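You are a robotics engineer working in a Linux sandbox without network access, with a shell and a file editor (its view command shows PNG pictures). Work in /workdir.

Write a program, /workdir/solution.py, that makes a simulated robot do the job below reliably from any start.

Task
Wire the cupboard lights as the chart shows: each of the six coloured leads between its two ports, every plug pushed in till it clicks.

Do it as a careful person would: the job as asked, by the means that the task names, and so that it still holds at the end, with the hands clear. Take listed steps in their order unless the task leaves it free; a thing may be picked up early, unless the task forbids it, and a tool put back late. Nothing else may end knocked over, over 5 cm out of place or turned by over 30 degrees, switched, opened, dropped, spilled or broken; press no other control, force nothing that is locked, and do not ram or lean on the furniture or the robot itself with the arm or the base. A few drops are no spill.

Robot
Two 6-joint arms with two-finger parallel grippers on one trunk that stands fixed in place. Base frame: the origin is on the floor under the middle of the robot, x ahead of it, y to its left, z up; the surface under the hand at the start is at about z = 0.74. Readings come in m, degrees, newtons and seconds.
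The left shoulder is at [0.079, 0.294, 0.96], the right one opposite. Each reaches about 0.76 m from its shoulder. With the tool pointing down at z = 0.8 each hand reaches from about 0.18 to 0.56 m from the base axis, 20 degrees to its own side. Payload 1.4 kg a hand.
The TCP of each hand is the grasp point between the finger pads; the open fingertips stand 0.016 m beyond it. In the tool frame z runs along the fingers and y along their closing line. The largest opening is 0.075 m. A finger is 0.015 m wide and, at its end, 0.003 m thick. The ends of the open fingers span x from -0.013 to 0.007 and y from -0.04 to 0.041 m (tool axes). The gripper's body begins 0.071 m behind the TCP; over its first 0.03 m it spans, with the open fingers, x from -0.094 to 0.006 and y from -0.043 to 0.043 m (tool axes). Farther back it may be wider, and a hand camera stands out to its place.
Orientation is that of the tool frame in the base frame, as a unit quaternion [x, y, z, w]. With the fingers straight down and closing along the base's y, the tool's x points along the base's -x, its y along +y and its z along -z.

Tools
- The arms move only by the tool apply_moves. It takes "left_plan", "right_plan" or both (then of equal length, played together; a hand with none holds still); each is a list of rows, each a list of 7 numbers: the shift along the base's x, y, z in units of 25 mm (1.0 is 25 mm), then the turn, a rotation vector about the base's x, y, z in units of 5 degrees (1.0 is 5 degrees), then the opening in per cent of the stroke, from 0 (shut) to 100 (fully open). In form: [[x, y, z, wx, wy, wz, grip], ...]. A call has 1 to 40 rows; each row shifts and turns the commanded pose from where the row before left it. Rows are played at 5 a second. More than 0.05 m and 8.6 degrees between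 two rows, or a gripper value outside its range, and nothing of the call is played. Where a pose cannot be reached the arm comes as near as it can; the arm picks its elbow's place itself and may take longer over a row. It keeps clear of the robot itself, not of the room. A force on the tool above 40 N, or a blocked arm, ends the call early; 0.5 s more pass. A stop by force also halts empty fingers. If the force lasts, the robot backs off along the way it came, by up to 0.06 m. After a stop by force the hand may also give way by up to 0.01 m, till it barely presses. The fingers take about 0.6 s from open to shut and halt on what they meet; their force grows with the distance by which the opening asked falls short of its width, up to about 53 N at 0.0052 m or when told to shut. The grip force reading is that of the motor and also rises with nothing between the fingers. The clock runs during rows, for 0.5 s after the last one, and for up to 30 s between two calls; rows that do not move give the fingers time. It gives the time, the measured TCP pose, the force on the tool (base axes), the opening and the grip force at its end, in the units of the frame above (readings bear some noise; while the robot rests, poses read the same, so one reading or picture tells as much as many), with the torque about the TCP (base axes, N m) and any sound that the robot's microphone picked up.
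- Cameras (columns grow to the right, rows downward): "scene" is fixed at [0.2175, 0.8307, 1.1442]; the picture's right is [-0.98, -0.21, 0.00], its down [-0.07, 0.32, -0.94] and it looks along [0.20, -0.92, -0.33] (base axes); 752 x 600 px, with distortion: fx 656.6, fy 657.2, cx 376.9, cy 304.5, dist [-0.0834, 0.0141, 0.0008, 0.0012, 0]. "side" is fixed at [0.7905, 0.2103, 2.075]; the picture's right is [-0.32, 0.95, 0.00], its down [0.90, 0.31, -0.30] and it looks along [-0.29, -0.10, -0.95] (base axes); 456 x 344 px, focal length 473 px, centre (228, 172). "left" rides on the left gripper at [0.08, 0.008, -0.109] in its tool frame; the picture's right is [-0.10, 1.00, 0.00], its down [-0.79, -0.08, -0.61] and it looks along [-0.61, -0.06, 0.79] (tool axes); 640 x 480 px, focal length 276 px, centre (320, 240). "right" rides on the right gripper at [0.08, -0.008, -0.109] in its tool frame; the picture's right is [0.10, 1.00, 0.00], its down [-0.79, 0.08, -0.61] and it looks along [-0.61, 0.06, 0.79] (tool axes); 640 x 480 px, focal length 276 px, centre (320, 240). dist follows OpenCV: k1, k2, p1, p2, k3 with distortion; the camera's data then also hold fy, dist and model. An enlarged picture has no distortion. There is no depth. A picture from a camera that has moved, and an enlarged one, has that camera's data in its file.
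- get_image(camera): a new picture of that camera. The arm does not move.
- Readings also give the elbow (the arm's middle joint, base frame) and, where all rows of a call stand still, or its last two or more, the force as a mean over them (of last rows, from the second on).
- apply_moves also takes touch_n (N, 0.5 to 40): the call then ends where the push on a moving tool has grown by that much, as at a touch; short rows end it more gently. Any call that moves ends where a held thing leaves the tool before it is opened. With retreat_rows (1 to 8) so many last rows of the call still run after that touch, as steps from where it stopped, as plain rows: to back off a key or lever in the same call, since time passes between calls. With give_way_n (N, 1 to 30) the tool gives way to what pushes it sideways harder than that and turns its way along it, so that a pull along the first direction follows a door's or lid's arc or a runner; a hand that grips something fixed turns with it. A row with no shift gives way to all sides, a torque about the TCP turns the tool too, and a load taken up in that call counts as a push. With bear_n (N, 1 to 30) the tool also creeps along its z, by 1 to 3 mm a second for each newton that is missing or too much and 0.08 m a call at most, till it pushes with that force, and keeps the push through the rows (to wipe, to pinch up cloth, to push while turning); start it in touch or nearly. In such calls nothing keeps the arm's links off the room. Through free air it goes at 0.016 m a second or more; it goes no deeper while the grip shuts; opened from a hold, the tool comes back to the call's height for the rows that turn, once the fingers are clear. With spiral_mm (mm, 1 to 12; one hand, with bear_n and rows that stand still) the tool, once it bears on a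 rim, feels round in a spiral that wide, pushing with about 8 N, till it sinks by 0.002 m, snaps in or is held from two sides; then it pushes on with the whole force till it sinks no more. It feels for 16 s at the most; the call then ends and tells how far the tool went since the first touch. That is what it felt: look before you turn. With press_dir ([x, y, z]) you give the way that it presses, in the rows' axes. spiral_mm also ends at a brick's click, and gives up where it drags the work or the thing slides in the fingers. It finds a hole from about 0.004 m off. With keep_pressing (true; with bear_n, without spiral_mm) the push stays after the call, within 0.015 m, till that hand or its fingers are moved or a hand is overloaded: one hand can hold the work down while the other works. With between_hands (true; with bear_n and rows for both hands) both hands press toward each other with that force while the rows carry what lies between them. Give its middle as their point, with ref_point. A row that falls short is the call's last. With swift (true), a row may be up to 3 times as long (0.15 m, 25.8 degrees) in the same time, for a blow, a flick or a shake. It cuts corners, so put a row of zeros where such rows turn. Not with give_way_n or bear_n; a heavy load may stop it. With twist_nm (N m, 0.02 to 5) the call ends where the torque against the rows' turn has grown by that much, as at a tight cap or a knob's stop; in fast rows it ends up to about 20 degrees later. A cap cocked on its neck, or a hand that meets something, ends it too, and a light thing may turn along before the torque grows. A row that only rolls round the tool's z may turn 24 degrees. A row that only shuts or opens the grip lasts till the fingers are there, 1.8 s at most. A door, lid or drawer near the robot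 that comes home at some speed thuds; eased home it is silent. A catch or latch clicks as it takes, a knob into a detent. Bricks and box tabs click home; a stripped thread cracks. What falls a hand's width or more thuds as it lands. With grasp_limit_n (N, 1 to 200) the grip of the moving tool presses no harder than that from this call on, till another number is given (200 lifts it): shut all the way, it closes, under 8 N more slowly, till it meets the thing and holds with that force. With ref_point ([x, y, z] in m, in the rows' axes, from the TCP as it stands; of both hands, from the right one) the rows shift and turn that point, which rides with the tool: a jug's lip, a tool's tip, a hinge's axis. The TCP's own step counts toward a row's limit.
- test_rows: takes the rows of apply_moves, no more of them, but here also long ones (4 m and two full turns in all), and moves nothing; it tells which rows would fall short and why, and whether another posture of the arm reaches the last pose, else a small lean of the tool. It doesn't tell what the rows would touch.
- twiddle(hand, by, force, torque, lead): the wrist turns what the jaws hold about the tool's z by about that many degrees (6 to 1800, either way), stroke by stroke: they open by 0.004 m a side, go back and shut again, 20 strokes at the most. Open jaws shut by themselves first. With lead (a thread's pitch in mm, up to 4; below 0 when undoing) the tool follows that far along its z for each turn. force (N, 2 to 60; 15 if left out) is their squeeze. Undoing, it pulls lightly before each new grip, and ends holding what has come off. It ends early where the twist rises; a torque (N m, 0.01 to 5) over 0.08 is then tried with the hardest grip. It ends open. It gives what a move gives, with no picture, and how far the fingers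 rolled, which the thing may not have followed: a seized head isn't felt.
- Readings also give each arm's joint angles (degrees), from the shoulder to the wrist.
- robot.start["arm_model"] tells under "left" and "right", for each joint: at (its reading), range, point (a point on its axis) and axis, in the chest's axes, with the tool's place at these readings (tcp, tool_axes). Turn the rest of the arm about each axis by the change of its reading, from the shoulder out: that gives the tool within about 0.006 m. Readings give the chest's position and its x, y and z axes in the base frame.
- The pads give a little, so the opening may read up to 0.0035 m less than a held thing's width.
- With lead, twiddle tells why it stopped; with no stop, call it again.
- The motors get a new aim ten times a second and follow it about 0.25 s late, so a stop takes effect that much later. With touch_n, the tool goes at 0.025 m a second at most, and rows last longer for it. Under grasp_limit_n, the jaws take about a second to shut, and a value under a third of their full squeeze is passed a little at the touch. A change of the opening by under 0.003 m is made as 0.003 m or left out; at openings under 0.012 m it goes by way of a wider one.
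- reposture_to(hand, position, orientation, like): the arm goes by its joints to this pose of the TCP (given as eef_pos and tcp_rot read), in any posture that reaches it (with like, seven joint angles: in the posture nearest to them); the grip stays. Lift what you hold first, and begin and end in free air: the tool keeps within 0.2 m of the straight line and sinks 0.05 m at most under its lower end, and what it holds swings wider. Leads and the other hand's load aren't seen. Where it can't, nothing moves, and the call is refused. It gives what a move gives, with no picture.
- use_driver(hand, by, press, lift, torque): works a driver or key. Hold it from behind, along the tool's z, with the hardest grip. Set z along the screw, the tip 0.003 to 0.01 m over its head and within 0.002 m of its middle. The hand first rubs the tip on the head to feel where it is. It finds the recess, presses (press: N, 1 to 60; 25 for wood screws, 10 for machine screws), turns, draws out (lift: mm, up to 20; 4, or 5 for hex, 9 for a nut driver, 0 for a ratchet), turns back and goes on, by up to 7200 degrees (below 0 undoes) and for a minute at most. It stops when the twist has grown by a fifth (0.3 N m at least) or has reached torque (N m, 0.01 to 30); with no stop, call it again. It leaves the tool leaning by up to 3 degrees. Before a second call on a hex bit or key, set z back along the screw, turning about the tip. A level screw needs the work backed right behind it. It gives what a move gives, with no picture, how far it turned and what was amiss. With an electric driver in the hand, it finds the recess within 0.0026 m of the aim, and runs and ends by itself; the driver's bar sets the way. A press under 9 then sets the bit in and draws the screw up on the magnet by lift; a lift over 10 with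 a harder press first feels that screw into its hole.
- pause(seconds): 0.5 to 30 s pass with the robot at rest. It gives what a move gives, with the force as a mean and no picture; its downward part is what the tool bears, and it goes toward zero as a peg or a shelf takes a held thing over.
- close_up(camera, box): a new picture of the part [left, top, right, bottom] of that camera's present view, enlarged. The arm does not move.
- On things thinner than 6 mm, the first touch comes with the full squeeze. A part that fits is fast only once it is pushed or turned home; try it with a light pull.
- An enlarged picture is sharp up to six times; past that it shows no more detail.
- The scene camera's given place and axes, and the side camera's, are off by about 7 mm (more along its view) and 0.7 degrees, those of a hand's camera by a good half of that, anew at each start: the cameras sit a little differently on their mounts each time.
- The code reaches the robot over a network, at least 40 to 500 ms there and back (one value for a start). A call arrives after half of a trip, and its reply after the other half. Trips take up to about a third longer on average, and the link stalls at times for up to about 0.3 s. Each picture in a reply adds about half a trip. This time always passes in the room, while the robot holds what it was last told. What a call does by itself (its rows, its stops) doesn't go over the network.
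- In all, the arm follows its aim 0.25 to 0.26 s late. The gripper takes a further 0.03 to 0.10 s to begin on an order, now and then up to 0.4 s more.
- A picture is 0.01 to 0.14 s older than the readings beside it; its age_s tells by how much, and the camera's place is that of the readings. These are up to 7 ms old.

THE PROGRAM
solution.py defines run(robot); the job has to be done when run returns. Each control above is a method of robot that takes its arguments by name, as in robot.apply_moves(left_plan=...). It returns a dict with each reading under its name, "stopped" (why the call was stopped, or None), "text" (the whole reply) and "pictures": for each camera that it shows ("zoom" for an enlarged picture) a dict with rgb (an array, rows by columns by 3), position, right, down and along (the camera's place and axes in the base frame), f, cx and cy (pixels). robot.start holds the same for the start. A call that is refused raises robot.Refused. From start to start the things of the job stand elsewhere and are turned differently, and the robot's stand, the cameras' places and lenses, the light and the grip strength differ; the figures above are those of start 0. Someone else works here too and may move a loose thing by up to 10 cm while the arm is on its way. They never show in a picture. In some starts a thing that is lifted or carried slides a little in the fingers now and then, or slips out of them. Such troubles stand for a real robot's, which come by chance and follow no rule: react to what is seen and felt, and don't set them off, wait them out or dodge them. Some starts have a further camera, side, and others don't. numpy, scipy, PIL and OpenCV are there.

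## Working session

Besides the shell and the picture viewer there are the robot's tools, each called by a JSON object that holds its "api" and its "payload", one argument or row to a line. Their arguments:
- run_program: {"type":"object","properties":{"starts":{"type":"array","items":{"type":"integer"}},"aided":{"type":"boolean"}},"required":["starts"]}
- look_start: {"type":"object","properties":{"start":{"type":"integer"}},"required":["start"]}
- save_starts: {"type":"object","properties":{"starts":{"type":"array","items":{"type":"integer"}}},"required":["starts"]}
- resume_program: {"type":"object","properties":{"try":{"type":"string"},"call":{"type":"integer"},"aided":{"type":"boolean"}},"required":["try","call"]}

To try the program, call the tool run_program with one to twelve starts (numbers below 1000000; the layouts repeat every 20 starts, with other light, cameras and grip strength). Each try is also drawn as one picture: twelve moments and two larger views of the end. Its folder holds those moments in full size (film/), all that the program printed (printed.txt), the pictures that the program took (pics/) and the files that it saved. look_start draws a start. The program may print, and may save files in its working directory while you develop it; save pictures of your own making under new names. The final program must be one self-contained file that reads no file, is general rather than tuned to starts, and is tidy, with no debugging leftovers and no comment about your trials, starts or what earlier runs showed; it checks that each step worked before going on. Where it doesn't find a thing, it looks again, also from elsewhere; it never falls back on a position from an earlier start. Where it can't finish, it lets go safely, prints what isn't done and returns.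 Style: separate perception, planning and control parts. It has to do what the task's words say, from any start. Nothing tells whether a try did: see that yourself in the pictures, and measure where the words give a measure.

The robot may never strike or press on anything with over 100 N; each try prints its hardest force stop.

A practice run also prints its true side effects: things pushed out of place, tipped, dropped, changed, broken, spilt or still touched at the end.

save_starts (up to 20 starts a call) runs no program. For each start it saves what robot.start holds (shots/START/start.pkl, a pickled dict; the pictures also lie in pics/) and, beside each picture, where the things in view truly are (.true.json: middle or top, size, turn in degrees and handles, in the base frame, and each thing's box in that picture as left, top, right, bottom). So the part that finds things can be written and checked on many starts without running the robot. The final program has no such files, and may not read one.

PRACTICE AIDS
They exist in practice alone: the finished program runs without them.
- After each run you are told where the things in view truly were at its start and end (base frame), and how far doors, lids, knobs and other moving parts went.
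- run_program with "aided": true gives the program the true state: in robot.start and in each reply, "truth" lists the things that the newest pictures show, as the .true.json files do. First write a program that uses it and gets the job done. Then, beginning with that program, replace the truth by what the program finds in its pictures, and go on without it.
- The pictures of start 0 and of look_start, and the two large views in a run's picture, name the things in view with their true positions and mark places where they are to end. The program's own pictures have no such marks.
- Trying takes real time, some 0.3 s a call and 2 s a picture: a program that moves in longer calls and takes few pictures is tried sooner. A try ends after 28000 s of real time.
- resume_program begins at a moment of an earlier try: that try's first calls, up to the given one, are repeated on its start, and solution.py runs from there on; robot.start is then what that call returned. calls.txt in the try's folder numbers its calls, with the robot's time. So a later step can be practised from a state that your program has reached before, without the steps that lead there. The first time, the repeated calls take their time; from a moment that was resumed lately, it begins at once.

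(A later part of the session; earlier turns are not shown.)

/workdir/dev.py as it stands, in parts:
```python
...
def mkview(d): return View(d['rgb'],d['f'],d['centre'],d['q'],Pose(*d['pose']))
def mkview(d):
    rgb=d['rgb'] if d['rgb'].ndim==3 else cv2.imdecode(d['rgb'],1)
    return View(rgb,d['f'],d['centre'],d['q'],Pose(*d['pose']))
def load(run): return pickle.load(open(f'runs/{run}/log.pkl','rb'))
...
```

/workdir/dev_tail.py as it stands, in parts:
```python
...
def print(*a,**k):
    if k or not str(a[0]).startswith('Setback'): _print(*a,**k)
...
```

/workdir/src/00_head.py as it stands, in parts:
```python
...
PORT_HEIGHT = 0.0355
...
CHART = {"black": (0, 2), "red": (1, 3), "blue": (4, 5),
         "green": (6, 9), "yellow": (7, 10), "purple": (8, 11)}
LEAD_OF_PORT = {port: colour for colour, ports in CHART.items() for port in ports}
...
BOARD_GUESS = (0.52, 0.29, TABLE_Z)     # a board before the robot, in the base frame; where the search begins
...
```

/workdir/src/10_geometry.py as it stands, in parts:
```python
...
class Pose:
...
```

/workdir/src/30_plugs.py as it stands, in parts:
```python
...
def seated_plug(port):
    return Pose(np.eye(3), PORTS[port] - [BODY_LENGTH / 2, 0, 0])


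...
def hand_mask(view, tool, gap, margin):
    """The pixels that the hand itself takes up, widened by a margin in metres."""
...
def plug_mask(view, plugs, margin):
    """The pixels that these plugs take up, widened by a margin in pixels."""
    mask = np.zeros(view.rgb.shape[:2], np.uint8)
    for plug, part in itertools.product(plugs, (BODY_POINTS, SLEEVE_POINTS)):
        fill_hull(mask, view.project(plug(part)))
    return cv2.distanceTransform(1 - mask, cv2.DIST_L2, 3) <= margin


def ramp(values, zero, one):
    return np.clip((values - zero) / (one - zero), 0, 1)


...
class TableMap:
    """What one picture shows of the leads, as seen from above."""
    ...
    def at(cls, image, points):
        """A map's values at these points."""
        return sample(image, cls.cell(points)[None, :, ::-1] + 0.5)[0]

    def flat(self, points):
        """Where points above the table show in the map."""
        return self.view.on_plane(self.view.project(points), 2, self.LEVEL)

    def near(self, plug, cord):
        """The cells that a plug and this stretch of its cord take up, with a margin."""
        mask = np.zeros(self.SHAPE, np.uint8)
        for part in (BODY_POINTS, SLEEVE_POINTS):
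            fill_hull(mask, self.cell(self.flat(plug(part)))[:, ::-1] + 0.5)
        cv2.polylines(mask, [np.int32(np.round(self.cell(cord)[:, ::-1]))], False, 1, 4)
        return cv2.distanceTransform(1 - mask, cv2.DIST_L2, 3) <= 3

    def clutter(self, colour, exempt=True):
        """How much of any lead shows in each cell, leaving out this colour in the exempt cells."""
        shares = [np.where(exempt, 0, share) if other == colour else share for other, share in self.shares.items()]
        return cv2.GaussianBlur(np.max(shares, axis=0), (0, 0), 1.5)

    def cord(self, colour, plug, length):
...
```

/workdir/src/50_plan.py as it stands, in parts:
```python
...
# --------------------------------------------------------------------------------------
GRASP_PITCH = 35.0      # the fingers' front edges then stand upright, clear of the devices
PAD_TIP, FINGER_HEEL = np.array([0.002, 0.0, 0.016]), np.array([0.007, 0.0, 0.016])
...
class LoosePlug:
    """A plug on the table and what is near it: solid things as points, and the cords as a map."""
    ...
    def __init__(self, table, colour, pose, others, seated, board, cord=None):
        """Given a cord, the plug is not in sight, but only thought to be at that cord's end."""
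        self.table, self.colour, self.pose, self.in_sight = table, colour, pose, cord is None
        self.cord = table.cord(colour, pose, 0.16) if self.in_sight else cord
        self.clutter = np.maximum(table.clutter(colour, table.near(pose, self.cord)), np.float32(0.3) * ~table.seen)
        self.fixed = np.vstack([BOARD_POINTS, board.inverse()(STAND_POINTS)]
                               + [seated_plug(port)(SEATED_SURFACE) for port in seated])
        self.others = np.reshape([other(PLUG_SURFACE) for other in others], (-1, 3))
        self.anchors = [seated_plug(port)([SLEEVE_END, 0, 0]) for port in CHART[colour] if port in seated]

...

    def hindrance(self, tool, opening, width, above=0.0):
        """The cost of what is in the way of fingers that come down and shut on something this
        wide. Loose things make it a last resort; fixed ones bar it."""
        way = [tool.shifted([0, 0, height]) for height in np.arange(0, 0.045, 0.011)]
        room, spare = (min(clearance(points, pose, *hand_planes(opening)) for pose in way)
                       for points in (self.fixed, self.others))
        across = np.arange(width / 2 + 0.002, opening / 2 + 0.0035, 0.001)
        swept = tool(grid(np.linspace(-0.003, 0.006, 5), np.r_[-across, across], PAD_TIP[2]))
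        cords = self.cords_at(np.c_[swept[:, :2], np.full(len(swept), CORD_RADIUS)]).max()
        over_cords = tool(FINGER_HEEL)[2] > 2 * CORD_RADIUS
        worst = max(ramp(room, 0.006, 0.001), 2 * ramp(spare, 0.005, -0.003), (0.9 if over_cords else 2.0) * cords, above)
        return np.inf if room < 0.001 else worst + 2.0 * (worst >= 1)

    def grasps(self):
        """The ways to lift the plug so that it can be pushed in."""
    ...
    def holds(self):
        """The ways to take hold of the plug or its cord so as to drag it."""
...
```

```bash
cd /workdir && cat t_plan.py; python - <<'E'
p='/workdir/src/30_plugs.py';s=open(p).read()
s=s.replace('''    def clutter(self, colour, exempt=True):
        """How much of any lead shows in each cell, leaving out this colour in the exempt cells."""
        shares = [np.where(exempt, 0, share) if other == colour else share for other, share in self.shares.items()]
        return cv2.GaussianBlur(np.max(shares, axis=0), (0, 0), 1.5)
''','''    def clutter(self, colour, exempt=True, leads=tuple(CHART)):
        """How much of these leads shows in each cell, leaving out this colour in the exempt cells."""
        shares = [np.where(exempt, 0, self.shares[lead]) if lead == colour else self.shares[lead] for lead in leads]
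        return cv2.GaussianBlur(np.max([np.zeros(self.SHAPE, np.float32), *shares], axis=0), (0, 0), 1.5)
''')
open(p,'w').write(s)
p='/workdir/src/50_plan.py';s=open(p).read()
s=s.replace('''        self.clutter = np.maximum(table.clutter(colour, table.near(pose, self.cord)), np.float32(0.3) * ~table.seen)
''','''        own = table.near(pose, self.cord)
        self.clutter = np.maximum(table.clutter(colour, own), np.float32(0.3) * ~table.seen)
        self.hanging = table.clutter(colour, own, {LEAD_OF_PORT[port] for port in seated})
''')
s=s.replace('''    def hindrance(self''','''    def hanging_over(self, points):
        """How much shows of the cords of seated plugs, which may hang in the air above these points."""
        column = np.vstack([points * [1, 1, 0] + [0, 0, height] for height in np.arange(0.012, PORT_HEIGHT, 0.004)])
        return self.table.at(self.hanging, self.table.flat(column)).max()

    def hindrance(self''')
s=s.replace('''        worst = max(ramp(room, 0.006, 0.001), 2 * ramp(spare, 0.005, -0.003), (0.9 if over_cords else 2.0) * cords, above)
''','''        worst = max(ramp(room, 0.006, 0.001), 2 * ramp(spare, 0.005, -0.003), (0.9 if over_cords else 2.0) * cords,
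                    HANG * self.hanging_over(swept), above)
''')
s=s.replace("GRASP_PITCH = 35.0","HANG=2.0\nGRASP_PITCH = 35.0")
open(p,'w').write(s)
E
cat > t_hang.py <<'E'
import dev
from dev import *
from multiprocessing import Pool
def one(run):
    L=load(run);out=[];tops=[];txt=open(f'runs/{run}/log.txt').read()
    errs=[(int(n),np.array(e.split(),float)) for n,e in re.findall(r'\[(\d+)\] +hold err \[([^\]]*)\]',txt)]
    for m in re.finditer(r'\[(\d+)\] PICK (?:left|right) (\w+) (-?\d+),(-?\d+),',txt):
        n,c,xy=int(m[1]),m[2],np.array([int(m[3]),int(m[4])])/1e3
        ov=[r for r in L if r['tag']=='over' and r['n']<=n][-1]
        rs=[r for r in L if r['tag']=='fit' and r['stage']=='top' and ov['n']<=r['n']<=n and r['v'] is not None]
        r=min(rs,key=lambda r:np.linalg.norm(r['plug'][1][:2]-xy));v=mkview(r['v']);p=Pose(*r['plug'])
        hid=hand_mask(v,Pose(*r['tool']),r['gap'],0.003)|plug_mask(v,[seated_plug(k) for k in ov['seated']],0.003*v.f/0.3)
        t=TableMap(v,hid,r['table']);others=[Pose(*q) for l in ov['lying'].values() for q in l if np.linalg.norm(q[1]-p.p)>0.009]
        lp=LoosePlug(t,c,p,others,ov['seated'],Pose(np.eye(3),np.array(BOARD_GUESS)));cs=[]
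        for h in(0,2.0):
            dev.HANG=h;cs.append((min([g.cost for g in lp.grasps()],default=9),min([g.cost for g in lp.holds()],default=9)))
        e=[e for k,e in errs if n<k<n+14]
        out.append((run,n,c,xy,cs,e[0] if e else None))
    return out
if __name__=='__main__':
    runs=[p.split('/')[1] for p in sorted(glob.glob('runs/01[89]_*/log.pkl'))]
    with Pool(2) as P: R=sum(P.map(one,runs),[])
    print(len(R))
    for run,n,c,xy,cs,e in R:
        if cs[1][0]-cs[0][0]>0.3 or e is not None and e[0]>3.4: print(run,n,c,xy*1e3,np.round(cs,2).tolist(),e)
E
time python t_hang.py
```

```text
from t_rate import *
ims=[]
for arg in sys.argv[1:]:
  run,ns=arg.split(':');seated=[];ly={}
  for e in load(run):
    seated=e.get('seated',seated);ly=e.get('lying',ly)
    if e['tag']!='fit' or e['n'] not in map(int,ns.split(',')) or e.get('v') is None: continue
    e['seated']=seated;T=table_of(e);c=e['colour'];poses=[p for r,p in T.plugs(c) if r>CLOSE_RATING][:sum(k not in seated for k in CHART[c])]
    oth=[Pose(*p) for k,l in ly.items() for p in l if k!=c];t=time.time()
    P=[LoosePlug(T,c,p,oth+[o for o in poses if o is not p],set(seated),Pose(np.eye(3),np.array([.54,.33,.74]))) for p in poses]
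    O=options(P,set(seated),[]);t1=time.time();im=bright(T.view.rgb[...,::-1]).copy()
    print(run,e['n'],c,len(O),'%.1fs'%(t1-t),' '.join('%s%d:%.0f/%.2f'%('G' if k.lifts else 'D',port,k.pose(PAD_TIP)[0]*1e3,k.cost) for p,port,k in O[:6]))
    for p,port,k in O[:1]:
        tool=p.pose@k.pose
        for s in(-1,1): cv2.circle(im,tuple(np.int32(T.view.project(tool(PAD_TIP+[0,s*k.opening/2,0])))),4,(255,255,255),-1)
        if not k.lifts:
            S=p.free_spots(port,[]);t2=time.time()
            for s in S[:60:3]:
                path=p.drag_path(k,s)
                if path: draw_plug(im,T.view,s,(255,255,255));break
            print('   spots %.1fs'%(t2-t1))
    ims.append(im)
mont(ims,'v/l.png',4,480)
228
018_start123446 218 red [-103.  -25.] [[0.63, 1.5], [1.07, 2.21]] [ 1.7 -1.4  1.7]
018_start16 589 red [-103.  -49.] [[0.16, 1.3], [0.16, 1.3]] [6.3 3.2 2.6]
018_start19 491 yellow [ -76. -342.] [[0.18, 1.5], [0.54, 1.69]] [ 0.8 -2.8  0.3]
018_start19 561 yellow [ -72. -344.] [[0.27, 1.49], [3.54, 1.76]] [-0.4 -1.   0.2]
018_start19 686 yellow [ -71. -343.] [[0.28, 1.48], [3.65, 1.76]] [0.3 2.2 1.9]
018_start19 887 yellow [-129. -348.] [[0.67, 1.7], [3.03, 1.97]] [-4.4 -0.9  0.4]
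018_start2024 329 green [ -86. -349.] [[0.42, 1.59], [0.44, 1.74]] [6.2 1.1 3.5]
018_start55555 322 green [ -47. -514.] [[0.31, 1.52], [0.66, 1.58]] [-0.   0.1  0.3]
018_start70011 257 red [-79. -49.] [[0.21, 1.49], [0.27, 1.56]] [ 3.5 -1.5  2.5]
019_start16 214 red [-103.  -48.] [[0.03, 1.31], [3.28, 1.51]] [ 4.  -0.6  2.3]
019_start19 486 yellow [-113. -428.] [[0.85, 1.56], [3.75, 2.08]] [3.1 2.  1.8]
019_start56 213 red [-103.  -48.] [[0.15, 1.59], [3.23, 1.75]] [ 3.7 -2.4  2.2]
019_start59 396 yellow [ -79. -378.] [[0.87, 1.42], [3.76, 1.42]] [1.  0.9 1.3]
real	0m53.350s
user	1m42.602s
sys	0m1.851s
```

```bash
cd /workdir && ls && wc -l src/*.py dev_tail.py && cat build.sh
```

```text
__pycache__
an1.py
an2.py
an3.py
an8.py
an9.py
ba.py
build.sh
dev.py
dev_tail.py
exp_common.py
fits.py
geo.py
geo2.py
kin.py
lib0.py
lost.py
mont.py
overs.py
pics
pics_at.py
plot.py
runs
shots
solution.py
src
src_old_0030
src_old_0130
src_old_0350
src_old_2243
start0
summ.py
t_back.py
t_bl.py
t_bl2.py
t_bl3.py
t_black.py
t_black2.py
t_block.py
t_cal.py
t_cal2.py
t_calls.py
t_clut.py
t_cord.py
t_depth.py
t_dims.py
t_dip.py
t_dip2.py
t_dip3.py
t_dip4.py
t_dip5.py
t_dip6.py
t_grey.py
t_h.py
t_hand.py
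t_hang.py
t_hold.py
t_id.py
t_id2.py
t_lat.py
t_model.py
t_plan.py
t_plug.py
t_rate.py
t_stale.py
t_tilt.py
t_var.py
tail_exp.py
v
   55 src/00_head.py
  157 src/10_geometry.py
  112 src/20_ports.py
  351 src/30_plugs.py
   40 src/35_fingers.py
  106 src/40_calib.py
  244 src/50_plan.py
  165 src/60_control.py
  267 src/65_skills.py
  215 src/70_job.py
  133 dev_tail.py
 1845 total
#!/bin/bash
cd /workdir
if [ "$1" = final ]; then cat src/[0-9]*.py > solution.py; else cat src/[0-9]*.py dev_tail.py > solution.py; fi
python -m py_compile solution.py && wc -l solution.py
```

```bash
cd /workdir && cat src/00*.py src/10*.py src/20*.py 2>/dev/null
```

```text
"""Wire the cupboard lights: plug each of six leads into the two ports that the chart gives.

All work is done in the *board frame*: origin on the table under the first port, x into
the devices, y to the left along their fronts, z up. Each arm is calibrated against the
row of ports, so that its hand camera and fingertips are known in that frame.

Parts: the kit and the hand, geometry, perception, calibration, planning, control, the job.
"""
import functools
import itertools
import re
from dataclasses import dataclass

import cv2
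import numpy as np
from scipy import ndimage
from scipy.spatial import ConvexHull
from scipy.spatial.transform import Rotation

# --------------------------------------------------------------------------------------
# The kit and the hand (metres, degrees)
# --------------------------------------------------------------------------------------
PORT_NAMES = ("SENSOR OUT", "DRIVER OUT", "DIMMER SENSOR", "DIMMER IN", "DIMMER OUT",
              "SPLITTER IN", "SPLITTER A", "SPLITTER B", "SPLITTER C",
              "SPOT A", "SPOT B", "SPOT C")
PORT_HEIGHT = 0.0355
PORTS = np.array([[0.0, -0.001 * s, PORT_HEIGHT]
                  for s in (0, 80, 160, 200, 240, 305, 349, 385, 421, 493, 561, 629)])
CHART = {"black": (0, 2), "red": (1, 3), "blue": (4, 5),
         "green": (6, 9), "yellow": (7, 10), "purple": (8, 11)}
LEAD_OF_PORT = {port: colour for colour, ports in CHART.items() for port in ports}
HOLE_RADIUS = [0.002 if LEAD_OF_PORT[port] == "black" else 0.003 for port in range(len(PORTS))]
COLLAR_RADIUS = 0.0052
BASE_PLATE_X, BASE_PLATE_HEIGHT, DEVICE_HEIGHT, CHART_X = -0.013, 0.013, 0.065, 0.06
TABLE_Z, STAND_X, STAND_Z = 0.74, 0.15, 0.89      # base frame; the robot's own stand ends at this x and z
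BOARD_GUESS = (0.52, 0.29, TABLE_Z)     # a board before the robot, in the base frame; where the search begins

STROKE = 0.075
FINGER_APEX = np.array([0.0045, 0.0017, 0.016])   # tool frame; y counts outward from the pad
FINGER_HULL = np.array([[0.005, 0.0, 0.016], [0.005, 0.003, 0.016], [0.0, 0.0, 0.016], [0.0, 0.003, 0.016],
                        [0.006, 0.0, -0.065], [0.006, 0.026, -0.06], [-0.06, 0.0, -0.065], [-0.06, 0.02, -0.065]])
HAND_BODY_HULL = np.array(list(itertools.product((0.006, -0.094), (-0.075, 0.075), (-0.065, -0.1))))
CAMERA_HULL = np.array([[x, y, z] for x, z in ((0.097, -0.096), (0.111, -0.114), (0.063, -0.122), (0.077, -0.14))
                        for y in (-0.032, 0.032)])

BODY_LENGTH, BODY_WIDTH, BODY_ROUNDING = 0.028, 0.0127, 0.0023
SLEEVE_LENGTH, SLEEVE_RADII = 0.010, (0.0043, 0.0028)
CORD_LENGTH, CORD_RADIUS = 0.36, 0.0018
PIN_LENGTH = {colour: 0.014 if colour == "black" else 0.010 for colour in CHART}
PIN_RADIUS = {colour: 0.00175 if colour == "black" else 0.00275 for colour in CHART}
# log(red / green) and log(blue / green) of each lead, less those of the table top
CHROMA = {"red": (0.96, 0.19), "blue": (-0.6, 0.87), "green": (-0.8, -0.26),
          "purple": (0.36, 1.0), "yellow": (0.05, -0.93), "black": (-0.14, 0.3)}
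# the least rating for a match to count as a plug, from afar and in a close look
FAR_RATING, CLOSE_RATING = {colour: 0.33 if colour == "black" else 0.46 for colour in CHART}, 0.47


# --------------------------------------------------------------------------------------
# Geometry
# --------------------------------------------------------------------------------------
def unit(v):
    return v / np.linalg.norm(v, axis=-1, keepdims=True)


def skew(v):
    """Cross-product matrices of one or more vectors."""
    return np.cross(np.eye(3), np.asarray(v)[..., None, :])


def wrapped(angle):
    return (angle + 180) % 360 - 180


def turn(rotvec):
    return cv2.Rodrigues(np.asarray(rotvec, float))[0]


def rotvec_of(matrix):
    return Rotation.from_matrix(matrix).as_rotvec()


def heading(yaw, dip=0.0):
    """Axes whose x points along this yaw, and below the level by this dip."""
    return turn([0, 0, np.radians(yaw)]) @ turn([0, np.radians(dip), 0])


def tool_axes(yaw, pitch):
    """Tool axes with the fingers pitched forward from straight down, toward this yaw."""
    return heading(yaw, -pitch) @ np.diag([-1.0, 1.0, -1.0])


def steps_for(twist, step):
    """Into how many rows a motion must be cut."""
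    return int(max(np.linalg.norm(twist[:3]) / step, np.linalg.norm(twist[3:]) / np.radians(7))) + 1


@dataclass
class Pose:
    R: np.ndarray
    p: np.ndarray

    def __matmul__(self, other):
        return Pose(self.R @ other.R, self.R @ other.p + self.p)

    def __call__(self, points):
        return np.asarray(points) @ self.R.T + self.p

    def inverse(self):
        return Pose(self.R.T, -self.R.T @ self.p)

    def shifted(self, shift):
        return Pose(self.R, self.p + shift)

    def nudged(self, twist):
        """Shifted by twist[:3] and turned about its own origin by twist[3:]."""
        return Pose(turn(twist[3:]) @ self.R, self.p + twist[:3])

    def twist_to(self, other):
        return np.r_[other.p - self.p, rotvec_of(other.R @ self.R.T)]

    @property
    def yaw(self):
        return float(np.degrees(np.arctan2(self.R[1, 0], self.R[0, 0])))

    @property
    def dip(self):
        return float(np.degrees(np.arctan2(-self.R[2, 0], np.hypot(*self.R[:2, 0]))))


class Chain:
    """Kinematics of one arm, in the base frame."""
    JOINTS = [0, 1, 3, 4, 5, 6]

    def __init__(self, start, side):
        model, chest = start["arm_model"][side], np.array(start["chest position"])
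        self.home = np.radians(model["at"])[self.JOINTS]
        self.limits = np.radians(model["range"])[self.JOINTS]
        self.points = np.array(model["point"])[self.JOINTS] + chest
        self.axes = unit(np.array(model["axis"])[self.JOINTS])
        self.tool = Pose(turn(rotvec_of(np.array(model["tool_axes"]).T)), model["tcp"] + chest)

    def forward(self, q):
        """The tool's pose and its Jacobian (shift over turn)."""
        link, axes, points = Pose(np.eye(3), np.zeros(3)), [], []
        for axis, point, angle in zip(self.axes, self.points, q - self.home):
            axes.append(link.R @ axis)
            points.append(link(point))
            rotation = turn(axis * angle)
            link = link @ Pose(rotation, point - rotation @ point)
        tool = link @ self.tool
        return tool, np.vstack([np.cross(axes, tool.p - np.array(points)).T, np.transpose(axes)])

    def inverse(self, pose, q):
        """The joint angles near q that come closest to a pose."""
        for _ in range(40):
            tool, jacobian = self.forward(q)
            step = np.linalg.solve(jacobian.T @ jacobian + 1e-6 * np.eye(6),
                                   jacobian.T @ tool.twist_to(pose))
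            size = np.abs(step).max()
            q = q + step * min(1.0, 0.3 / max(size, 1e-9))
            if size < 1e-6:
                break
        return q

    def reaches(self, pose, q, margin=np.radians(3)):
        inside = np.all((q > self.limits[:, 0] + margin) & (q < self.limits[:, 1] - margin))
        return bool(inside and np.abs(self.forward(q)[0].twist_to(pose)).max() < 1e-3)


@dataclass
class View:
    """A hand camera's picture, the joint readings beside it, and the camera's pose."""
    rgb: np.ndarray
    f: float
    centre: np.ndarray
    q: np.ndarray
    pose: Pose

    def project(self, points):
        local = (points - self.pose.p) @ self.pose.R
        return local[..., :2] / np.maximum(local[..., 2:], 1e-3) * self.f + self.centre

    def rays(self, pixels):
        flat = (pixels - self.centre) / self.f
        return np.concatenate([flat, np.ones_like(flat[..., :1])], -1) @ self.pose.R.T

    def on_plane(self, pixels, axis, level):
        """Where the pixels' rays meet the plane on which this coordinate has this level."""
        rays = self.rays(pixels)
        return self.pose.p + rays * ((level - self.pose.p[axis]) / rays[..., axis])[..., None]

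    def covers(self, pixels, margin=0):
        size = np.array(self.rgb.shape[1::-1])
        return np.all((pixels > margin) & (pixels < size - margin), axis=-1)

    def pixel_jacobian(self, points):
        """How the points' pixels change with a nudge of the camera's pose."""
        offset = points - self.pose.p
        local = offset @ self.pose.R
        lens = np.zeros((len(points), 2, 3))
        lens[:, 0, 0] = lens[:, 1, 1] = self.f / local[:, 2]
        lens[:, :, 2] = -self.f * local[:, :2] / local[:, 2:] ** 2
        lens = lens @ self.pose.R.T
        return np.concatenate([-lens, lens @ skew(offset)], axis=2).reshape(-1, 6)


def sample(image, pixels, outside=None):
    """An image's values at a 2-D array of pixel positions."""
    at = (pixels - 0.5).astype(np.float32)
    if outside is None:
        return cv2.remap(image, at, None, cv2.INTER_LINEAR, borderMode=cv2.BORDER_REPLICATE)
    return cv2.remap(image, at, None, cv2.INTER_LINEAR, borderValue=(outside,) * 4)


# --------------------------------------------------------------------------------------
# Perception: ports
# --------------------------------------------------------------------------------------
FACE_STEP = 0.0004      # size of a pixel in pictures rectified onto the devices' fronts
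PORT_PATCH = 17         # half width of a port's patch, in such pixels
PATCH_RADII = FACE_STEP * np.hypot(*np.mgrid[-PORT_PATCH:PORT_PATCH + 1, -PORT_PATCH:PORT_PATCH + 1])


def log_grey(rgb):
    return np.log(cv2.cvtColor(rgb, cv2.COLOR_RGB2GRAY).astype(np.float32) + 8)


def face_points(centre, half_y, half_z):
    """A grid on the devices' front plane, as the robot faces it."""
    rows, columns = np.mgrid[-half_z:half_z + 1, -half_y:half_y + 1]
    return centre - FACE_STEP * np.stack([0 * rows, columns, rows], -1)


def port_response(face, hole_radius):
    """By how much a collar is brighter than the hole in it, at each pixel."""
    weight = np.clip((COLLAR_RADIUS - PATCH_RADII) / 0.0008 + 0.5, 0, 1)
    kernel = np.clip((PATCH_RADII - hole_radius) / 0.0008 + 0.5, 0, 1)
    kernel = (kernel - np.average(kernel, weights=weight)) * weight
    return cv2.filter2D(face, -1, (2 * kernel / np.abs(kernel).sum()).astype(np.float32))


def roundness(face, row, column, radius):
    """The share of a patch's contrast that is the same in all directions."""
    patch = cv2.getRectSubPix(face, PATCH_RADII.shape, (float(column), float(row)))
    inside = PATCH_RADII < radius
    values, ring = patch[inside], np.round(PATCH_RADII[inside] / FACE_STEP).astype(int)
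    profile = np.bincount(ring, values) / np.bincount(ring)
    return 1 - np.var(values - profile[ring]) / (np.var(values) + 1e-6)


def peak_near(response, row, column, reach):
    """The sub-pixel place and height of the highest peak within reach, if there is one."""
    window = response[row - reach:row + reach + 1, column - reach:column + reach + 1]
    r, c = np.unravel_index(window.argmax(), window.shape)
    if min(r, c) == 0 or max(r, c) == 2 * reach:
        return None
    shift = [0.5 * (a - b) / min(a - 2 * window[r, c] + b, -1e-9)
             for a, b in ((window[r - 1, c], window[r + 1, c]), (window[r, c - 1], window[r, c + 1]))]
    return row - reach + r + shift[0], column - reach + c + shift[1], window[r, c]


def track_ports(view, ports, doubt):
    """The pixels of those of these empty ports that show within `doubt` of where expected."""
    grey = log_grey(view.rgb)
    reach = int(doubt / FACE_STEP)
    half = reach + PORT_PATCH + 1
    found = {}
    for port in ports:
        sight = PORTS[port] - view.pose.p
        scale = view.f * unit(sight)[0] / np.linalg.norm(sight)
        if scale < 420 or not view.covers(view.project(PORTS[port]), 0.007 * scale):
            continue
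        face = sample(grey, view.project(face_points(PORTS[port], half, half)))
        peak = peak_near(port_response(face, HOLE_RADIUS[port]), half, half, reach)
        if peak and peak[2] > 0.2 and roundness(face, peak[0], peak[1], 0.0048) > 0.72:
            found[port] = view.project(PORTS[port] - FACE_STEP * np.array([0, peak[1] - half, peak[0] - half]))
    return found


def port_candidates(view, depth):
    """Pixels of everything that looks like a port, if the board's front is at about this x."""
    pixels = view.project(face_points(np.array([depth, view.pose.p[1], PORT_HEIGHT]), 900, 170))
    face = sample(log_grey(view.rgb), pixels)
    response = np.maximum(port_response(face, 0.002), port_response(face, 0.003))
    peaks = (response == ndimage.maximum_filter(response, 15)) & (response > 0.2) & view.covers(pixels, 6)
    rated = [(roundness(face, r, c, 0.0062), r, c) for r, c in zip(*np.nonzero(peaks))]
    return np.array([pixels[r, c] for rating, r, c in sorted(rated, reverse=True)[:30] if rating > 0.55])


def match_row(view, depth):
    """The candidates that best fit the spacing of the row of ports: a score and {port: pixel}."""
    pixels = port_candidates(view, depth)
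    best_score, best = 0.0, {}
    if len(pixels) < 5:
        return best_score, best
    rays, along = unit(view.rays(pixels)), -PORTS[:, 1]
    rows = set()
    for a, b in itertools.combinations(rays, 2):
        row = np.abs(rays @ unit(np.cross(a, b))) < 2.0 / view.f
        if row.sum() >= 5:
            rows.add(tuple(np.flatnonzero(row)))
    for row, yaw in itertools.product(map(np.array, rows), np.arange(-30, 30.1, 1.0)):
        local = rays[row] @ heading(yaw)
        spread = -local[:, 1] / local[:, 0]
        i, j = np.nonzero(spread[None] > spread[:, None] + 0.25)
        k, m = np.triu_indices(len(along), 2)
        distance = (along[m] - along[k])[None] / (spread[j] - spread[i])[:, None]
        offset = along[k][None] - distance * spread[i][:, None]
        sensible = np.abs(distance + view.pose.p[0] - depth) < 0.07
        if not sensible.any():
            continue
        placed = distance[sensible][:, None] * spread + offset[sensible][:, None]
        misses = np.abs(placed[:, :, None] - along)
        scores = np.exp(-(misses.min(1) / 0.002) ** 2).sum(1)
        if scores.max() > best_score:
            best_score, miss = scores.max(), misses[scores.argmax()]
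            best = {port: pixels[row[miss[:, port].argmin()]]
                    for port in range(len(along)) if miss[:, port].min() < 0.003}
    return best_score, best


def identify_ports(view):
    """Pick the row of ports out of a picture, knowing its place only roughly."""
    score, ports = max((match_row(view, depth) for depth in (-0.05, 0.0, 0.05)), key=lambda match: match[0])
    return ports if score > 6.2 else {}
```

```bash
cd /workdir && cat src/30*.py src/35*.py
```

```text
# --------------------------------------------------------------------------------------
# Perception: leads and plugs
# A plug's frame has its origin in the middle of the body and its x along the pin.
# --------------------------------------------------------------------------------------
def circle(x, radius, count=16):
    angles = np.arange(count) * 2 * np.pi / count
    return np.c_[np.full(count, x), radius * np.cos(angles), radius * np.sin(angles)]


def rounded_box(size, radius):
    directions = unit(np.array([d for d in itertools.product((0, 1), repeat=3) if any(d)], float))
    corner = np.array(size) / 2 - radius + radius * directions
    return np.vstack([corner * signs for signs in itertools.product((-1, 1), repeat=3)])


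BODY_POINTS = rounded_box((BODY_LENGTH, BODY_WIDTH, BODY_WIDTH), BODY_ROUNDING)
SLEEVE_END = -BODY_LENGTH / 2 - SLEEVE_LENGTH
SLEEVE_POINTS = np.vstack([circle(-BODY_LENGTH / 2, SLEEVE_RADII[0]), circle(SLEEVE_END, SLEEVE_RADII[1])])
TAIL_POINTS = np.vstack([circle(SLEEVE_END, CORD_RADIUS), circle(SLEEVE_END - 0.012, CORD_RADIUS)])


def pin_tip(colour):
    return np.array([BODY_LENGTH / 2 + PIN_LENGTH[colour], 0.0, 0.0])


def lying_plug(x, y, yaw):
    return Pose(heading(yaw), np.array([x, y, BODY_WIDTH / 2]))


@functools.lru_cache
def plug_hull(colour):
    return np.vstack([BODY_POINTS, SLEEVE_POINTS, circle(pin_tip(colour)[0], PIN_RADIUS[colour])])


def plug_at(port, colour, tip_offset, lean=np.zeros(3)):
    """A plug that points into a port, its pin's tip this far from the port's mouth."""
    return Pose(turn(lean), PORTS[port] + tip_offset - turn(lean) @ pin_tip(colour))


def seated_plug(port):
    return Pose(np.eye(3), PORTS[port] - [BODY_LENGTH / 2, 0, 0])


def fill_hull(image, pixels, value=1):
    hull = cv2.convexHull(np.round(np.clip(pixels - 0.5, -5e4, 5e4) * 16).astype(np.int32))
    cv2.fillConvexPoly(image, hull, value, shift=4)


def hand_mask(view, tool, gap, margin):
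    """The pixels that the hand itself takes up, widened by a margin in metres."""
    mask = np.zeros(view.rgb.shape[:2], np.uint8)
    for side in (-1, 1):
        fill_hull(mask, view.project(tool((FINGER_HULL + [0, gap / 2, 0]) * [1, side, 1])))
    fill_hull(mask, view.project(tool(HAND_BODY_HULL)))
    return cv2.distanceTransform(1 - mask, cv2.DIST_L2, 3) <= margin * view.f / 0.14


def plug_mask(view, plugs, margin):
    """The pixels that these plugs take up, widened by a margin in pixels."""
    mask = np.zeros(view.rgb.shape[:2], np.uint8)
    for plug, part in itertools.product(plugs, (BODY_POINTS, SLEEVE_POINTS)):
        fill_hull(mask, view.project(plug(part)))
    return cv2.distanceTransform(1 - mask, cv2.DIST_L2, 3) <= margin


def ramp(values, zero, one):
    return np.clip((values - zero) / (one - zero), 0, 1)


def shade_and_chroma(rgb):
    logs = np.log(rgb.astype(np.float32) + 4)
    return np.stack([logs.mean(-1), logs[..., 0] - logs[..., 1], logs[..., 2] - logs[..., 1]], -1)


def table_colour(view, hidden):
    """Shade and chroma of the lit table top in front of the board, or None if it is hidden."""
    x, y = np.meshgrid(np.arange(-0.25, -0.01, 0.002), np.arange(-0.65, 0.02, 0.002))
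    pixels = view.project(np.stack([x, y, 0 * x], -1))
    seen = view.covers(pixels) & (sample(hidden.astype(np.uint8), pixels) == 0)
    colours = shade_and_chroma(sample(view.rgb, pixels))[seen]
    wooden = colours[(np.abs(colours[:, 1] - 0.2) < 0.22) & (np.abs(colours[:, 2] + 0.38) < 0.28)]
    if len(wooden) < 40:
        return None
    return np.r_[np.percentile(wooden[:, 0], 70), np.median(wooden[:, 1:], axis=0)]


def greyness(rgb, table):
    """How much greyer than the wood each pixel is: a shadow is dark too, but keeps the wood's hue."""
    chroma = shade_and_chroma(rgb)[..., 1:] - table[1:].astype(np.float32)
    return cv2.GaussianBlur(chroma @ np.float32(unit(np.array(CHROMA["black"]))), (0, 0), 0.8)


def colour_shares(rgb, table):
    """For each lead, how much of its colour each pixel has, from 0 to 1."""
    relative = shade_and_chroma(rgb) - table.astype(np.float32)
    shade, chroma = relative[..., 0], relative[..., 1:]
    strength = np.linalg.norm(chroma, axis=-1)
    shares = {}
    for colour in CHART.keys() - {"black"}:
        size = float(np.hypot(*CHROMA[colour]))
        along = chroma @ (np.float32(CHROMA[colour]) / size)
        shares[colour] = (ramp(along / (strength + 1e-6), 0.87, 0.93) * ramp(along / size, 0.2, 0.65)
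                          * ramp(shade, -2.2, -1.8))
    coloured = ndimage.maximum_filter(cv2.GaussianBlur(np.max(list(shares.values()), axis=0), (0, 0), 0.7), 3)
    dark = ramp(strength, 0.62, 0.47) * ramp(shade, -0.4, -0.75) * ramp(coloured, 0.7, 0.25)
    shares["black"] = dark * np.maximum(ramp(greyness(rgb, table), 0.05, 0.19), 0.25 * ramp(shade, -1.1, -1.6))
    return shares


class TableMap:
    """What one picture shows of the leads, as seen from above."""
    STEP = 0.001
    ORIGIN = np.array([-0.46, -0.88])
    SHAPE = (470, 1130)
    LEVEL = 0.005
    CORD_STEP = 0.005
    LEVEL_TURNS = [heading(yaw) for yaw in range(-180, 180, 10)]

    def __init__(self, view, hidden, table):
        self.view = view
        pixels = view.project(self.point(*np.indices(self.SHAPE)))
        self.seen = view.covers(pixels, 2) & (sample(hidden.astype(np.uint8), pixels) == 0)
        self.seen &= view.on_plane(pixels, 2, BASE_PLATE_HEIGHT)[..., 0] < BASE_PLATE_X + 0.005
        shares = colour_shares(view.rgb, table)
        self.shares = {colour: sample(share, pixels) * self.seen for colour, share in shares.items()}
        self.silhouettes = dict(shares, black=np.minimum(2.5 * shares["black"], 1))     # also its mirroring sides
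        self.grey = sample(ramp(greyness(view.rgb, table), 0.1, 0.2), pixels) * self.seen

    @classmethod
    def point(cls, row, column):
        return np.stack([cls.ORIGIN[0] + cls.STEP * row, cls.ORIGIN[1] + cls.STEP * column,
                         cls.LEVEL + 0.0 * row], -1)

    @classmethod
    def cell(cls, points):
        return (points[..., :2] - cls.ORIGIN) / cls.STEP

    @classmethod
    def at(cls, image, points):
        """A map's values at these points."""
        return sample(image, cls.cell(points)[None, :, ::-1] + 0.5)[0]

    def flat(self, points):
        """Where points above the table show in the map."""
        return self.view.on_plane(self.view.project(points), 2, self.LEVEL)

    def near(self, plug, cord):
        """The cells that a plug and this stretch of its cord take up, with a margin."""
        mask = np.zeros(self.SHAPE, np.uint8)
        for part in (BODY_POINTS, SLEEVE_POINTS):
            fill_hull(mask, self.cell(self.flat(plug(part)))[:, ::-1] + 0.5)
        cv2.polylines(mask, [np.int32(np.round(self.cell(cord)[:, ::-1]))], False, 1, 4)
        return cv2.distanceTransform(1 - mask, cv2.DIST_L2, 3) <= 3

    def clutter(self, colour, exempt=True, leads=tuple(CHART)):
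        """How much of these leads shows in each cell, leaving out this colour in the exempt cells."""
        shares = [np.where(exempt, 0, self.shares[lead]) if lead == colour else self.shares[lead] for lead in leads]
        return cv2.GaussianBlur(np.max([np.zeros(self.SHAPE, np.float32), *shares], axis=0), (0, 0), 1.5)

    def cord(self, colour, plug, length):
        """Follow the cord from a plug's sleeve, also beneath others, for this length at most."""
        own = cv2.GaussianBlur(self.shares[colour], (0, 0), 1.2)
        gain = np.maximum(own - 0.4, 0.35 * np.maximum(ramp(self.clutter(colour), 0.0, 0.3), ~self.seen) - 0.4)
        gain = gain.astype(np.float32)
        start, ahead = self.flat(plug([[SLEEVE_END, 0, 0], [SLEEVE_END - 0.01, 0, 0]]))[:, :2]
        bends = np.radians(np.arange(-24, 25, 6))
        paths, bearings, scores = start[None, None], np.array([np.arctan2(*(ahead - start)[::-1])]), np.zeros(1)
        best_score, best = 0.0, paths[0]
        for _ in range(int(length / self.CORD_STEP)):
            parent = np.repeat(np.arange(len(paths)), len(bends))
            bend = np.tile(bends, len(paths))
            bearings = bearings[parent] + bend
            ends = paths[parent, -1] + self.CORD_STEP * np.c_[np.cos(bearings), np.sin(bearings)]
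            scores = scores[parent] + self.at(gain, ends) - 1.5 * bend ** 2
            order = np.argsort(-scores)
            states = np.round(np.c_[ends / 0.002, bearings / 0.2])[order]
            kept = order[np.sort(np.unique(states, axis=0, return_index=True)[1])[:300]]
            paths = np.concatenate([paths[parent[kept]], ends[kept, None]], axis=1)
            bearings, scores = bearings[kept], scores[kept]
            if scores[0] > best_score:
                best_score, best = scores[0], paths[0]
        return best

    def plugs(self, colour):
        """Plugs of this colour that lie on the table, as (rating, pose), the best first."""
        share = self.shares[colour]
        disc = cv2.getStructuringElement(cv2.MORPH_ELLIPSE, (13, 13)).astype(np.float32)
        solid = cv2.GaussianBlur(cv2.filter2D(share, -1, disc / disc.sum()), (0, 0), 3)
        wide = cv2.blur(np.maximum(share, self.grey), (41, 41)) / (cv2.blur(np.float32(self.seen), (41, 41)) + 0.01)
        peaks = (solid == ndimage.maximum_filter(solid, 13)) & (solid > 0.4) & (wide < 0.6)
        cells = sorted(zip(*np.nonzero(peaks)), key=lambda cell: wide[cell] - solid[cell])[:14]
        matches = [self._match(colour, *cell) for cell in cells]
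        # Two plugs side by side make but one peak.
        beside = [self.flat(pose([[0, side * BODY_WIDTH, 0]])) for rating, pose in matches for side in (-1, 1) if rating > 0.45]
        matches += [self._match(colour, *np.round(self.cell(point[0]))) for point in beside if self.at(solid, point)[0] > 0.4]
        found = []
        for rating, pose in sorted(matches, key=lambda match: -match[0]):
            if all(np.linalg.norm(pose.p - other.p) > BODY_WIDTH - 0.002 for _, other in found):
                found.append((rating, pose))
        return found

    def plug_near(self, colour, guess):
        """The exact pose of a plug that lies level near a guess, as a fit, or None."""
        matches = [match for rating, match in self.plugs(colour)
                   if rating > CLOSE_RATING and np.linalg.norm(match.p - guess.p) < 0.02]
        if not matches:
            return None
        nearest = min(matches, key=lambda match: np.linalg.norm(match.p - guess.p))
        return fit_plug(self.view, self.silhouettes[colour], nearest, np.array([0.003, 0.003, 1e-4, 0.01, 0.01, 0.15]))

    def tilted_plug_near(self, colour, guess):
        """The best fit of a plug that is propped up: its cord or its nose may rest on another cord."""
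        cell, doubt, fits = np.round(self.cell(guess.p)), np.array([0.003, 0.003, 0.003, 0.15, 0.12, 0.15]), []
        for dip, roll in ((-10, 0), (6, 0), *itertools.product((14, 23, 32, 41), (-30, 0, 30))):
            turns = [heading(guess.yaw + aside, dip) @ turn([np.radians(roll), 0, 0]) for aside in range(-24, 25, 8)]
            _, match = self._match(colour, *cell, turns, reach=14)
            fits.append(fit_plug(self.view, self.silhouettes[colour], match, doubt))
        best = max(fits, key=lambda fit: fit.support - 0.003 * abs(fit.pose.dip))
        best.pose = Pose(heading(best.pose.yaw, best.pose.dip), self._on_table(colour, best.pose).p)
        return best

    def posture(self, colour, guess):
        """The pose, level or tilted, of a plug that is seen closely from behind, or None."""
        level, tilted = self.plug_near(colour, guess), self.tilted_plug_near(colour, guess)
        if level and abs(wrapped(level.pose.yaw - guess.yaw)) > 25:
            level = None
        if tilted.support > max(0.58, level.support + 0.13 if level else 0.0):
            return tilted.pose
        return level and level.pose

    def _on_table(self, colour, plug):
        """A plug, moved along the line of sight till it just touches the table."""
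        sight = plug.p - self.view.pose.p
        return plug.shifted(-sight * plug(plug_hull(colour))[:, 2].min() / sight[2])

    def _match(self, colour, row, column, turns=LEVEL_TURNS, half=44, reach=8):
        """The lying plug near a cell whose outline best fits the colour there. The sides of a
        black plug mirror the wood, so only its top counts."""
        shown = BODY_POINTS[BODY_POINTS[:, 2] > 0] if colour == "black" else BODY_POINTS
        patch = cv2.getRectSubPix(np.where(self.seen, self.shares[colour], np.float32(0.4)),
                                  (2 * (half + reach) + 1,) * 2, (float(column), float(row)))
        best = (-1.0, None)
        for axes in turns:
            pose = self._on_table(colour, Pose(axes, self.point(row, column)))
            body, top, sleeve, tail = masks = np.zeros((4, 2 * half + 1, 2 * half + 1), np.uint8)
            for mask, part in zip(masks, (BODY_POINTS, shown, SLEEVE_POINTS, TAIL_POINTS)):
                fill_hull(mask, (self.cell(self.flat(pose(part))) - [row, column] + half + 0.5)[:, ::-1])
            around = (cv2.distanceTransform(1 - (body | sleeve), cv2.DIST_L2, 3) < 5) & ~masks.any(0)
            inside = top | sleeve | tail
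            rating = cv2.matchTemplate(patch, np.float32(inside / inside.sum() - around / around.sum()), cv2.TM_CCORR)
            r, c = np.unravel_index(rating.argmax(), rating.shape)
            if rating[r, c] > best[0]:
                best = (float(rating[r, c]), pose.shifted(self.STEP * np.array([r - reach, c - reach, 0])))
        return best


def outline(view, pose, spacing):
    """Points on a plug's visible outline: their places in the plug, pixels and outward normals."""
    parts = [(points, view.project(pose(points))) for points in (BODY_POINTS, SLEEVE_POINTS, TAIL_POINTS)]
    orders = [cv2.convexHull(pixels.astype(np.float32), returnPoints=False).ravel() for _, pixels in parts]
    places, normals = [], []
    for index, (points, pixels) in enumerate(parts[:2]):
        order = orders[index]
        others = [parts[i][1][orders[i]].astype(np.float32) for i in range(3) if i != index]
        for a, b in zip(order, np.roll(order, -1)):
            edge = pixels[b] - pixels[a]
            count = int(round(np.linalg.norm(edge) / spacing))
            for share in (np.arange(count) + 0.5) / max(count, 1):
                normal = unit(np.array([edge[1], -edge[0]]))
                normal *= np.sign(normal @ (pixels[a] - pixels.mean(0)))
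                probe = pixels[a] + share * edge + spacing * normal
                if all(cv2.pointPolygonTest(other, tuple(map(float, probe)), True) < -spacing for other in others):
                    places.append(points[a] + share * (points[b] - points[a]))
                    normals.append(normal)
    places = np.array(places)
    return places, view.project(pose(places)), np.array(normals)


def edge_offsets(logs, share, pixels, normals, reach, width, faith):
    """How far out along each normal the lead's colour ends, and how clear that edge is.
    Gloss can hide the colour, so any other edge counts too, with the weight `faith`."""
    step = max(0.5, width / 4)
    span, count = int(round(width / step)), int(np.ceil(reach / step))
    offsets = np.arange(-count - span, count + span + 1) * step
    lines = pixels[:, None] + offsets[None, :, None] * normals[:, None]
    colours, own = sample(logs, lines), sample(share, lines, outside=np.nan)
    slope = np.r_[np.linspace(0.3, 1, span), 0, -np.linspace(1, 0.3, span)]
    contrast = np.linalg.norm(ndimage.correlate1d(colours, slope / np.abs(slope).sum() * 2, axis=1), axis=-1)
    flank = np.r_[np.ones(span), 0, -np.ones(span)] / span
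    ending = np.nan_to_num(ndimage.correlate1d(own, flank, axis=1))
    clarity = (np.clip(ending, faith, 1) * np.sqrt(contrast))[:, span:-span]
    best = clarity.argmax(1)
    rows = np.arange(len(pixels))
    a, b, c = (clarity[rows, np.clip(best + k, 0, 2 * count)] for k in (-1, 0, 1))
    fraction = 0.5 * (a - c) / np.minimum(a - 2 * b + c, -1e-6)
    clear = np.where((best > 0) & (best < 2 * count), np.clip((b - 0.12) / 0.25, 0, 1), 0)
    return (best - count + fraction) * step, clear


@dataclass
class Fit:
    """A plug's pose, and how much of its outline lies on edges in the picture."""
    pose: Pose
    support: float
    end_supports: list      # at the outline's upper and lower end


def fit_plug(view, share, prior, doubt, faith=0.0):
    """Fit a plug's outline to a picture. `doubt` holds the prior's uncertainty along and about
    the plug's own axes."""
    logs = np.log(view.rgb.astype(np.float32) + 8)
    scale = view.f / np.linalg.norm(prior.p - view.pose.p)
    pose, state = prior, np.zeros(6)
    for reach in (0.004, 0.0025, 0.0015, 0.001, 0.001):
        places, pixels, normals = outline(view, pose, 0.001 * scale)
        offsets, clear = edge_offsets(logs, share, pixels, normals, reach * scale, max(1.5, 0.0007 * scale), faith)
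        by_point = -np.einsum("nk,nkj->nj", normals, view.pixel_jacobian(pose(places)).reshape(-1, 2, 6)[..., :3])
        by_point = by_point @ prior.R / scale
        jacobian = np.c_[by_point, np.cross(places @ (prior.R.T @ pose.R).T, by_point)]
        step, tolerance = np.zeros(6), max(reach / 3, 0.5 / scale)
        for _ in range(4):
            miss = offsets / scale - jacobian @ step
            weight = clear / (1 + (miss / tolerance) ** 2) ** 2 / 0.0004 ** 2
            step = np.linalg.solve((jacobian.T * weight) @ jacobian + np.diag(doubt ** -2.0),
                                   jacobian.T @ (weight * offsets / scale) - state / doubt ** 2)
        state = state + step
        pose = prior @ Pose(turn(state[3:]), state[:3])
    on_edge = (clear > 0.3) & (np.abs(miss) < max(0.0006, 0.8 / scale))
    support = np.mean(np.minimum(2 * clear, 1) * np.exp(-(miss / max(0.0005, 0.8 / scale)) ** 2))
    ends = normals[:, 1] < -0.7, normals[:, 1] > 0.7
    return Fit(pose, support, [on_edge[end].sum() / max(end.sum(), 1) for end in ends])


def plug_in_hand(view, share, tool, gap, held):
    """How a plug sits in the fingers, which fix its sides, or None if it isn't made out."""
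    share = share * ~(hand_mask(view, tool, gap, 0.0) & ~plug_mask(view, [tool @ held], 0))
    doubt = np.array([0.002, 0.0007, 0.002, 0.01, 0.1, 0.01])
    fit = fit_plug(view, share, tool @ held, doubt, 0.4)
    if min(fit.end_supports) < 0.5 or abs(held.twist_to(tool.inverse() @ fit.pose)[4]) < np.radians(2.5):
        doubt[4] = 0.005        # nothing shows that it has turned
        fit = fit_plug(view, share, tool @ held, doubt, 0.4)
    return tool.inverse() @ fit.pose if max(fit.end_supports) > 0.5 else None


def stands_out(view, share, port):
    """Whether the plug in this port shows to be short of home."""
    doubt = np.array([0.003, 0.0015, 1e-4, 0.01, 0.02, 0.02])
    fit = fit_plug(view, share, seated_plug(port).shifted([-0.002, 0, 0]), doubt)
    return max(fit.end_supports) > 0.5 and fit.pose.p[0] < seated_plug(port).p[0] - 0.0025


# --------------------------------------------------------------------------------------
# Perception: the fingertips
# --------------------------------------------------------------------------------------
def finger_apexes(view, tool, gap, backgrounds):
    """The pixels of both fingertips, or None. The brightest of several pictures leaves only
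    the fingers dark."""
    brightest = np.max([cv2.GaussianBlur(log_grey(rgb), (0, 0), 0.5) for rgb in backgrounds], axis=0)
    step, apexes = 0.0002, []
    rows, columns = np.mgrid[-80:141, -90:91] * step
    for side in (-1, 1):
        apex = tool((FINGER_APEX + [0, gap / 2, 0]) * [1, side, 1])
        across = tool.R[:, 1]
        down = unit(np.cross(apex - view.pose.p, across))
        down *= np.sign(down @ view.pose.R[:, 1])
        pixels = view.project(apex + columns[..., None] * across + rows[..., None] * down)
        patch = np.exp(sample(brightest, pixels))
        dark, light = np.percentile(patch[-60:], 10), np.median(patch[:50])
        if light < 1.8 * dark:
            return None
        labels, _ = ndimage.label(ndimage.binary_opening(patch < 0.55 * dark + 0.45 * light, np.ones((5, 5))))
        touching = labels[-1][labels[-1] > 0]
        if not len(touching):
            return None
        finger = labels == np.bincount(touching).argmax()
        top = finger.any(1).argmax()
        if top == 0 or top > 160 or not 0.003 < step * finger[top + 20].sum() < 0.009:
            return None
        column = np.nonzero(finger[top + 3:top + 10])[1].mean()
        apexes.append(view.project(apex + (column - 90) * step * across + (top - 80.5) * step * down))
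    return np.array(apexes)


def seat_shift(view, tool, gap, apexes):
    """The shift of the camera, in the tool's axes, that puts the fingertips at these pixels."""
    points = tool((FINGER_APEX + [0, gap / 2, 0]) * [[1, -1, 1], [1, 1, 1]])
    across = [np.eye(3) - np.outer(ray, ray) for ray in unit(view.rays(apexes))]
    camera = np.linalg.solve(sum(across), sum(a @ point for a, point in zip(across, points)))
    return tool.R.T @ (camera - view.pose.p)
```

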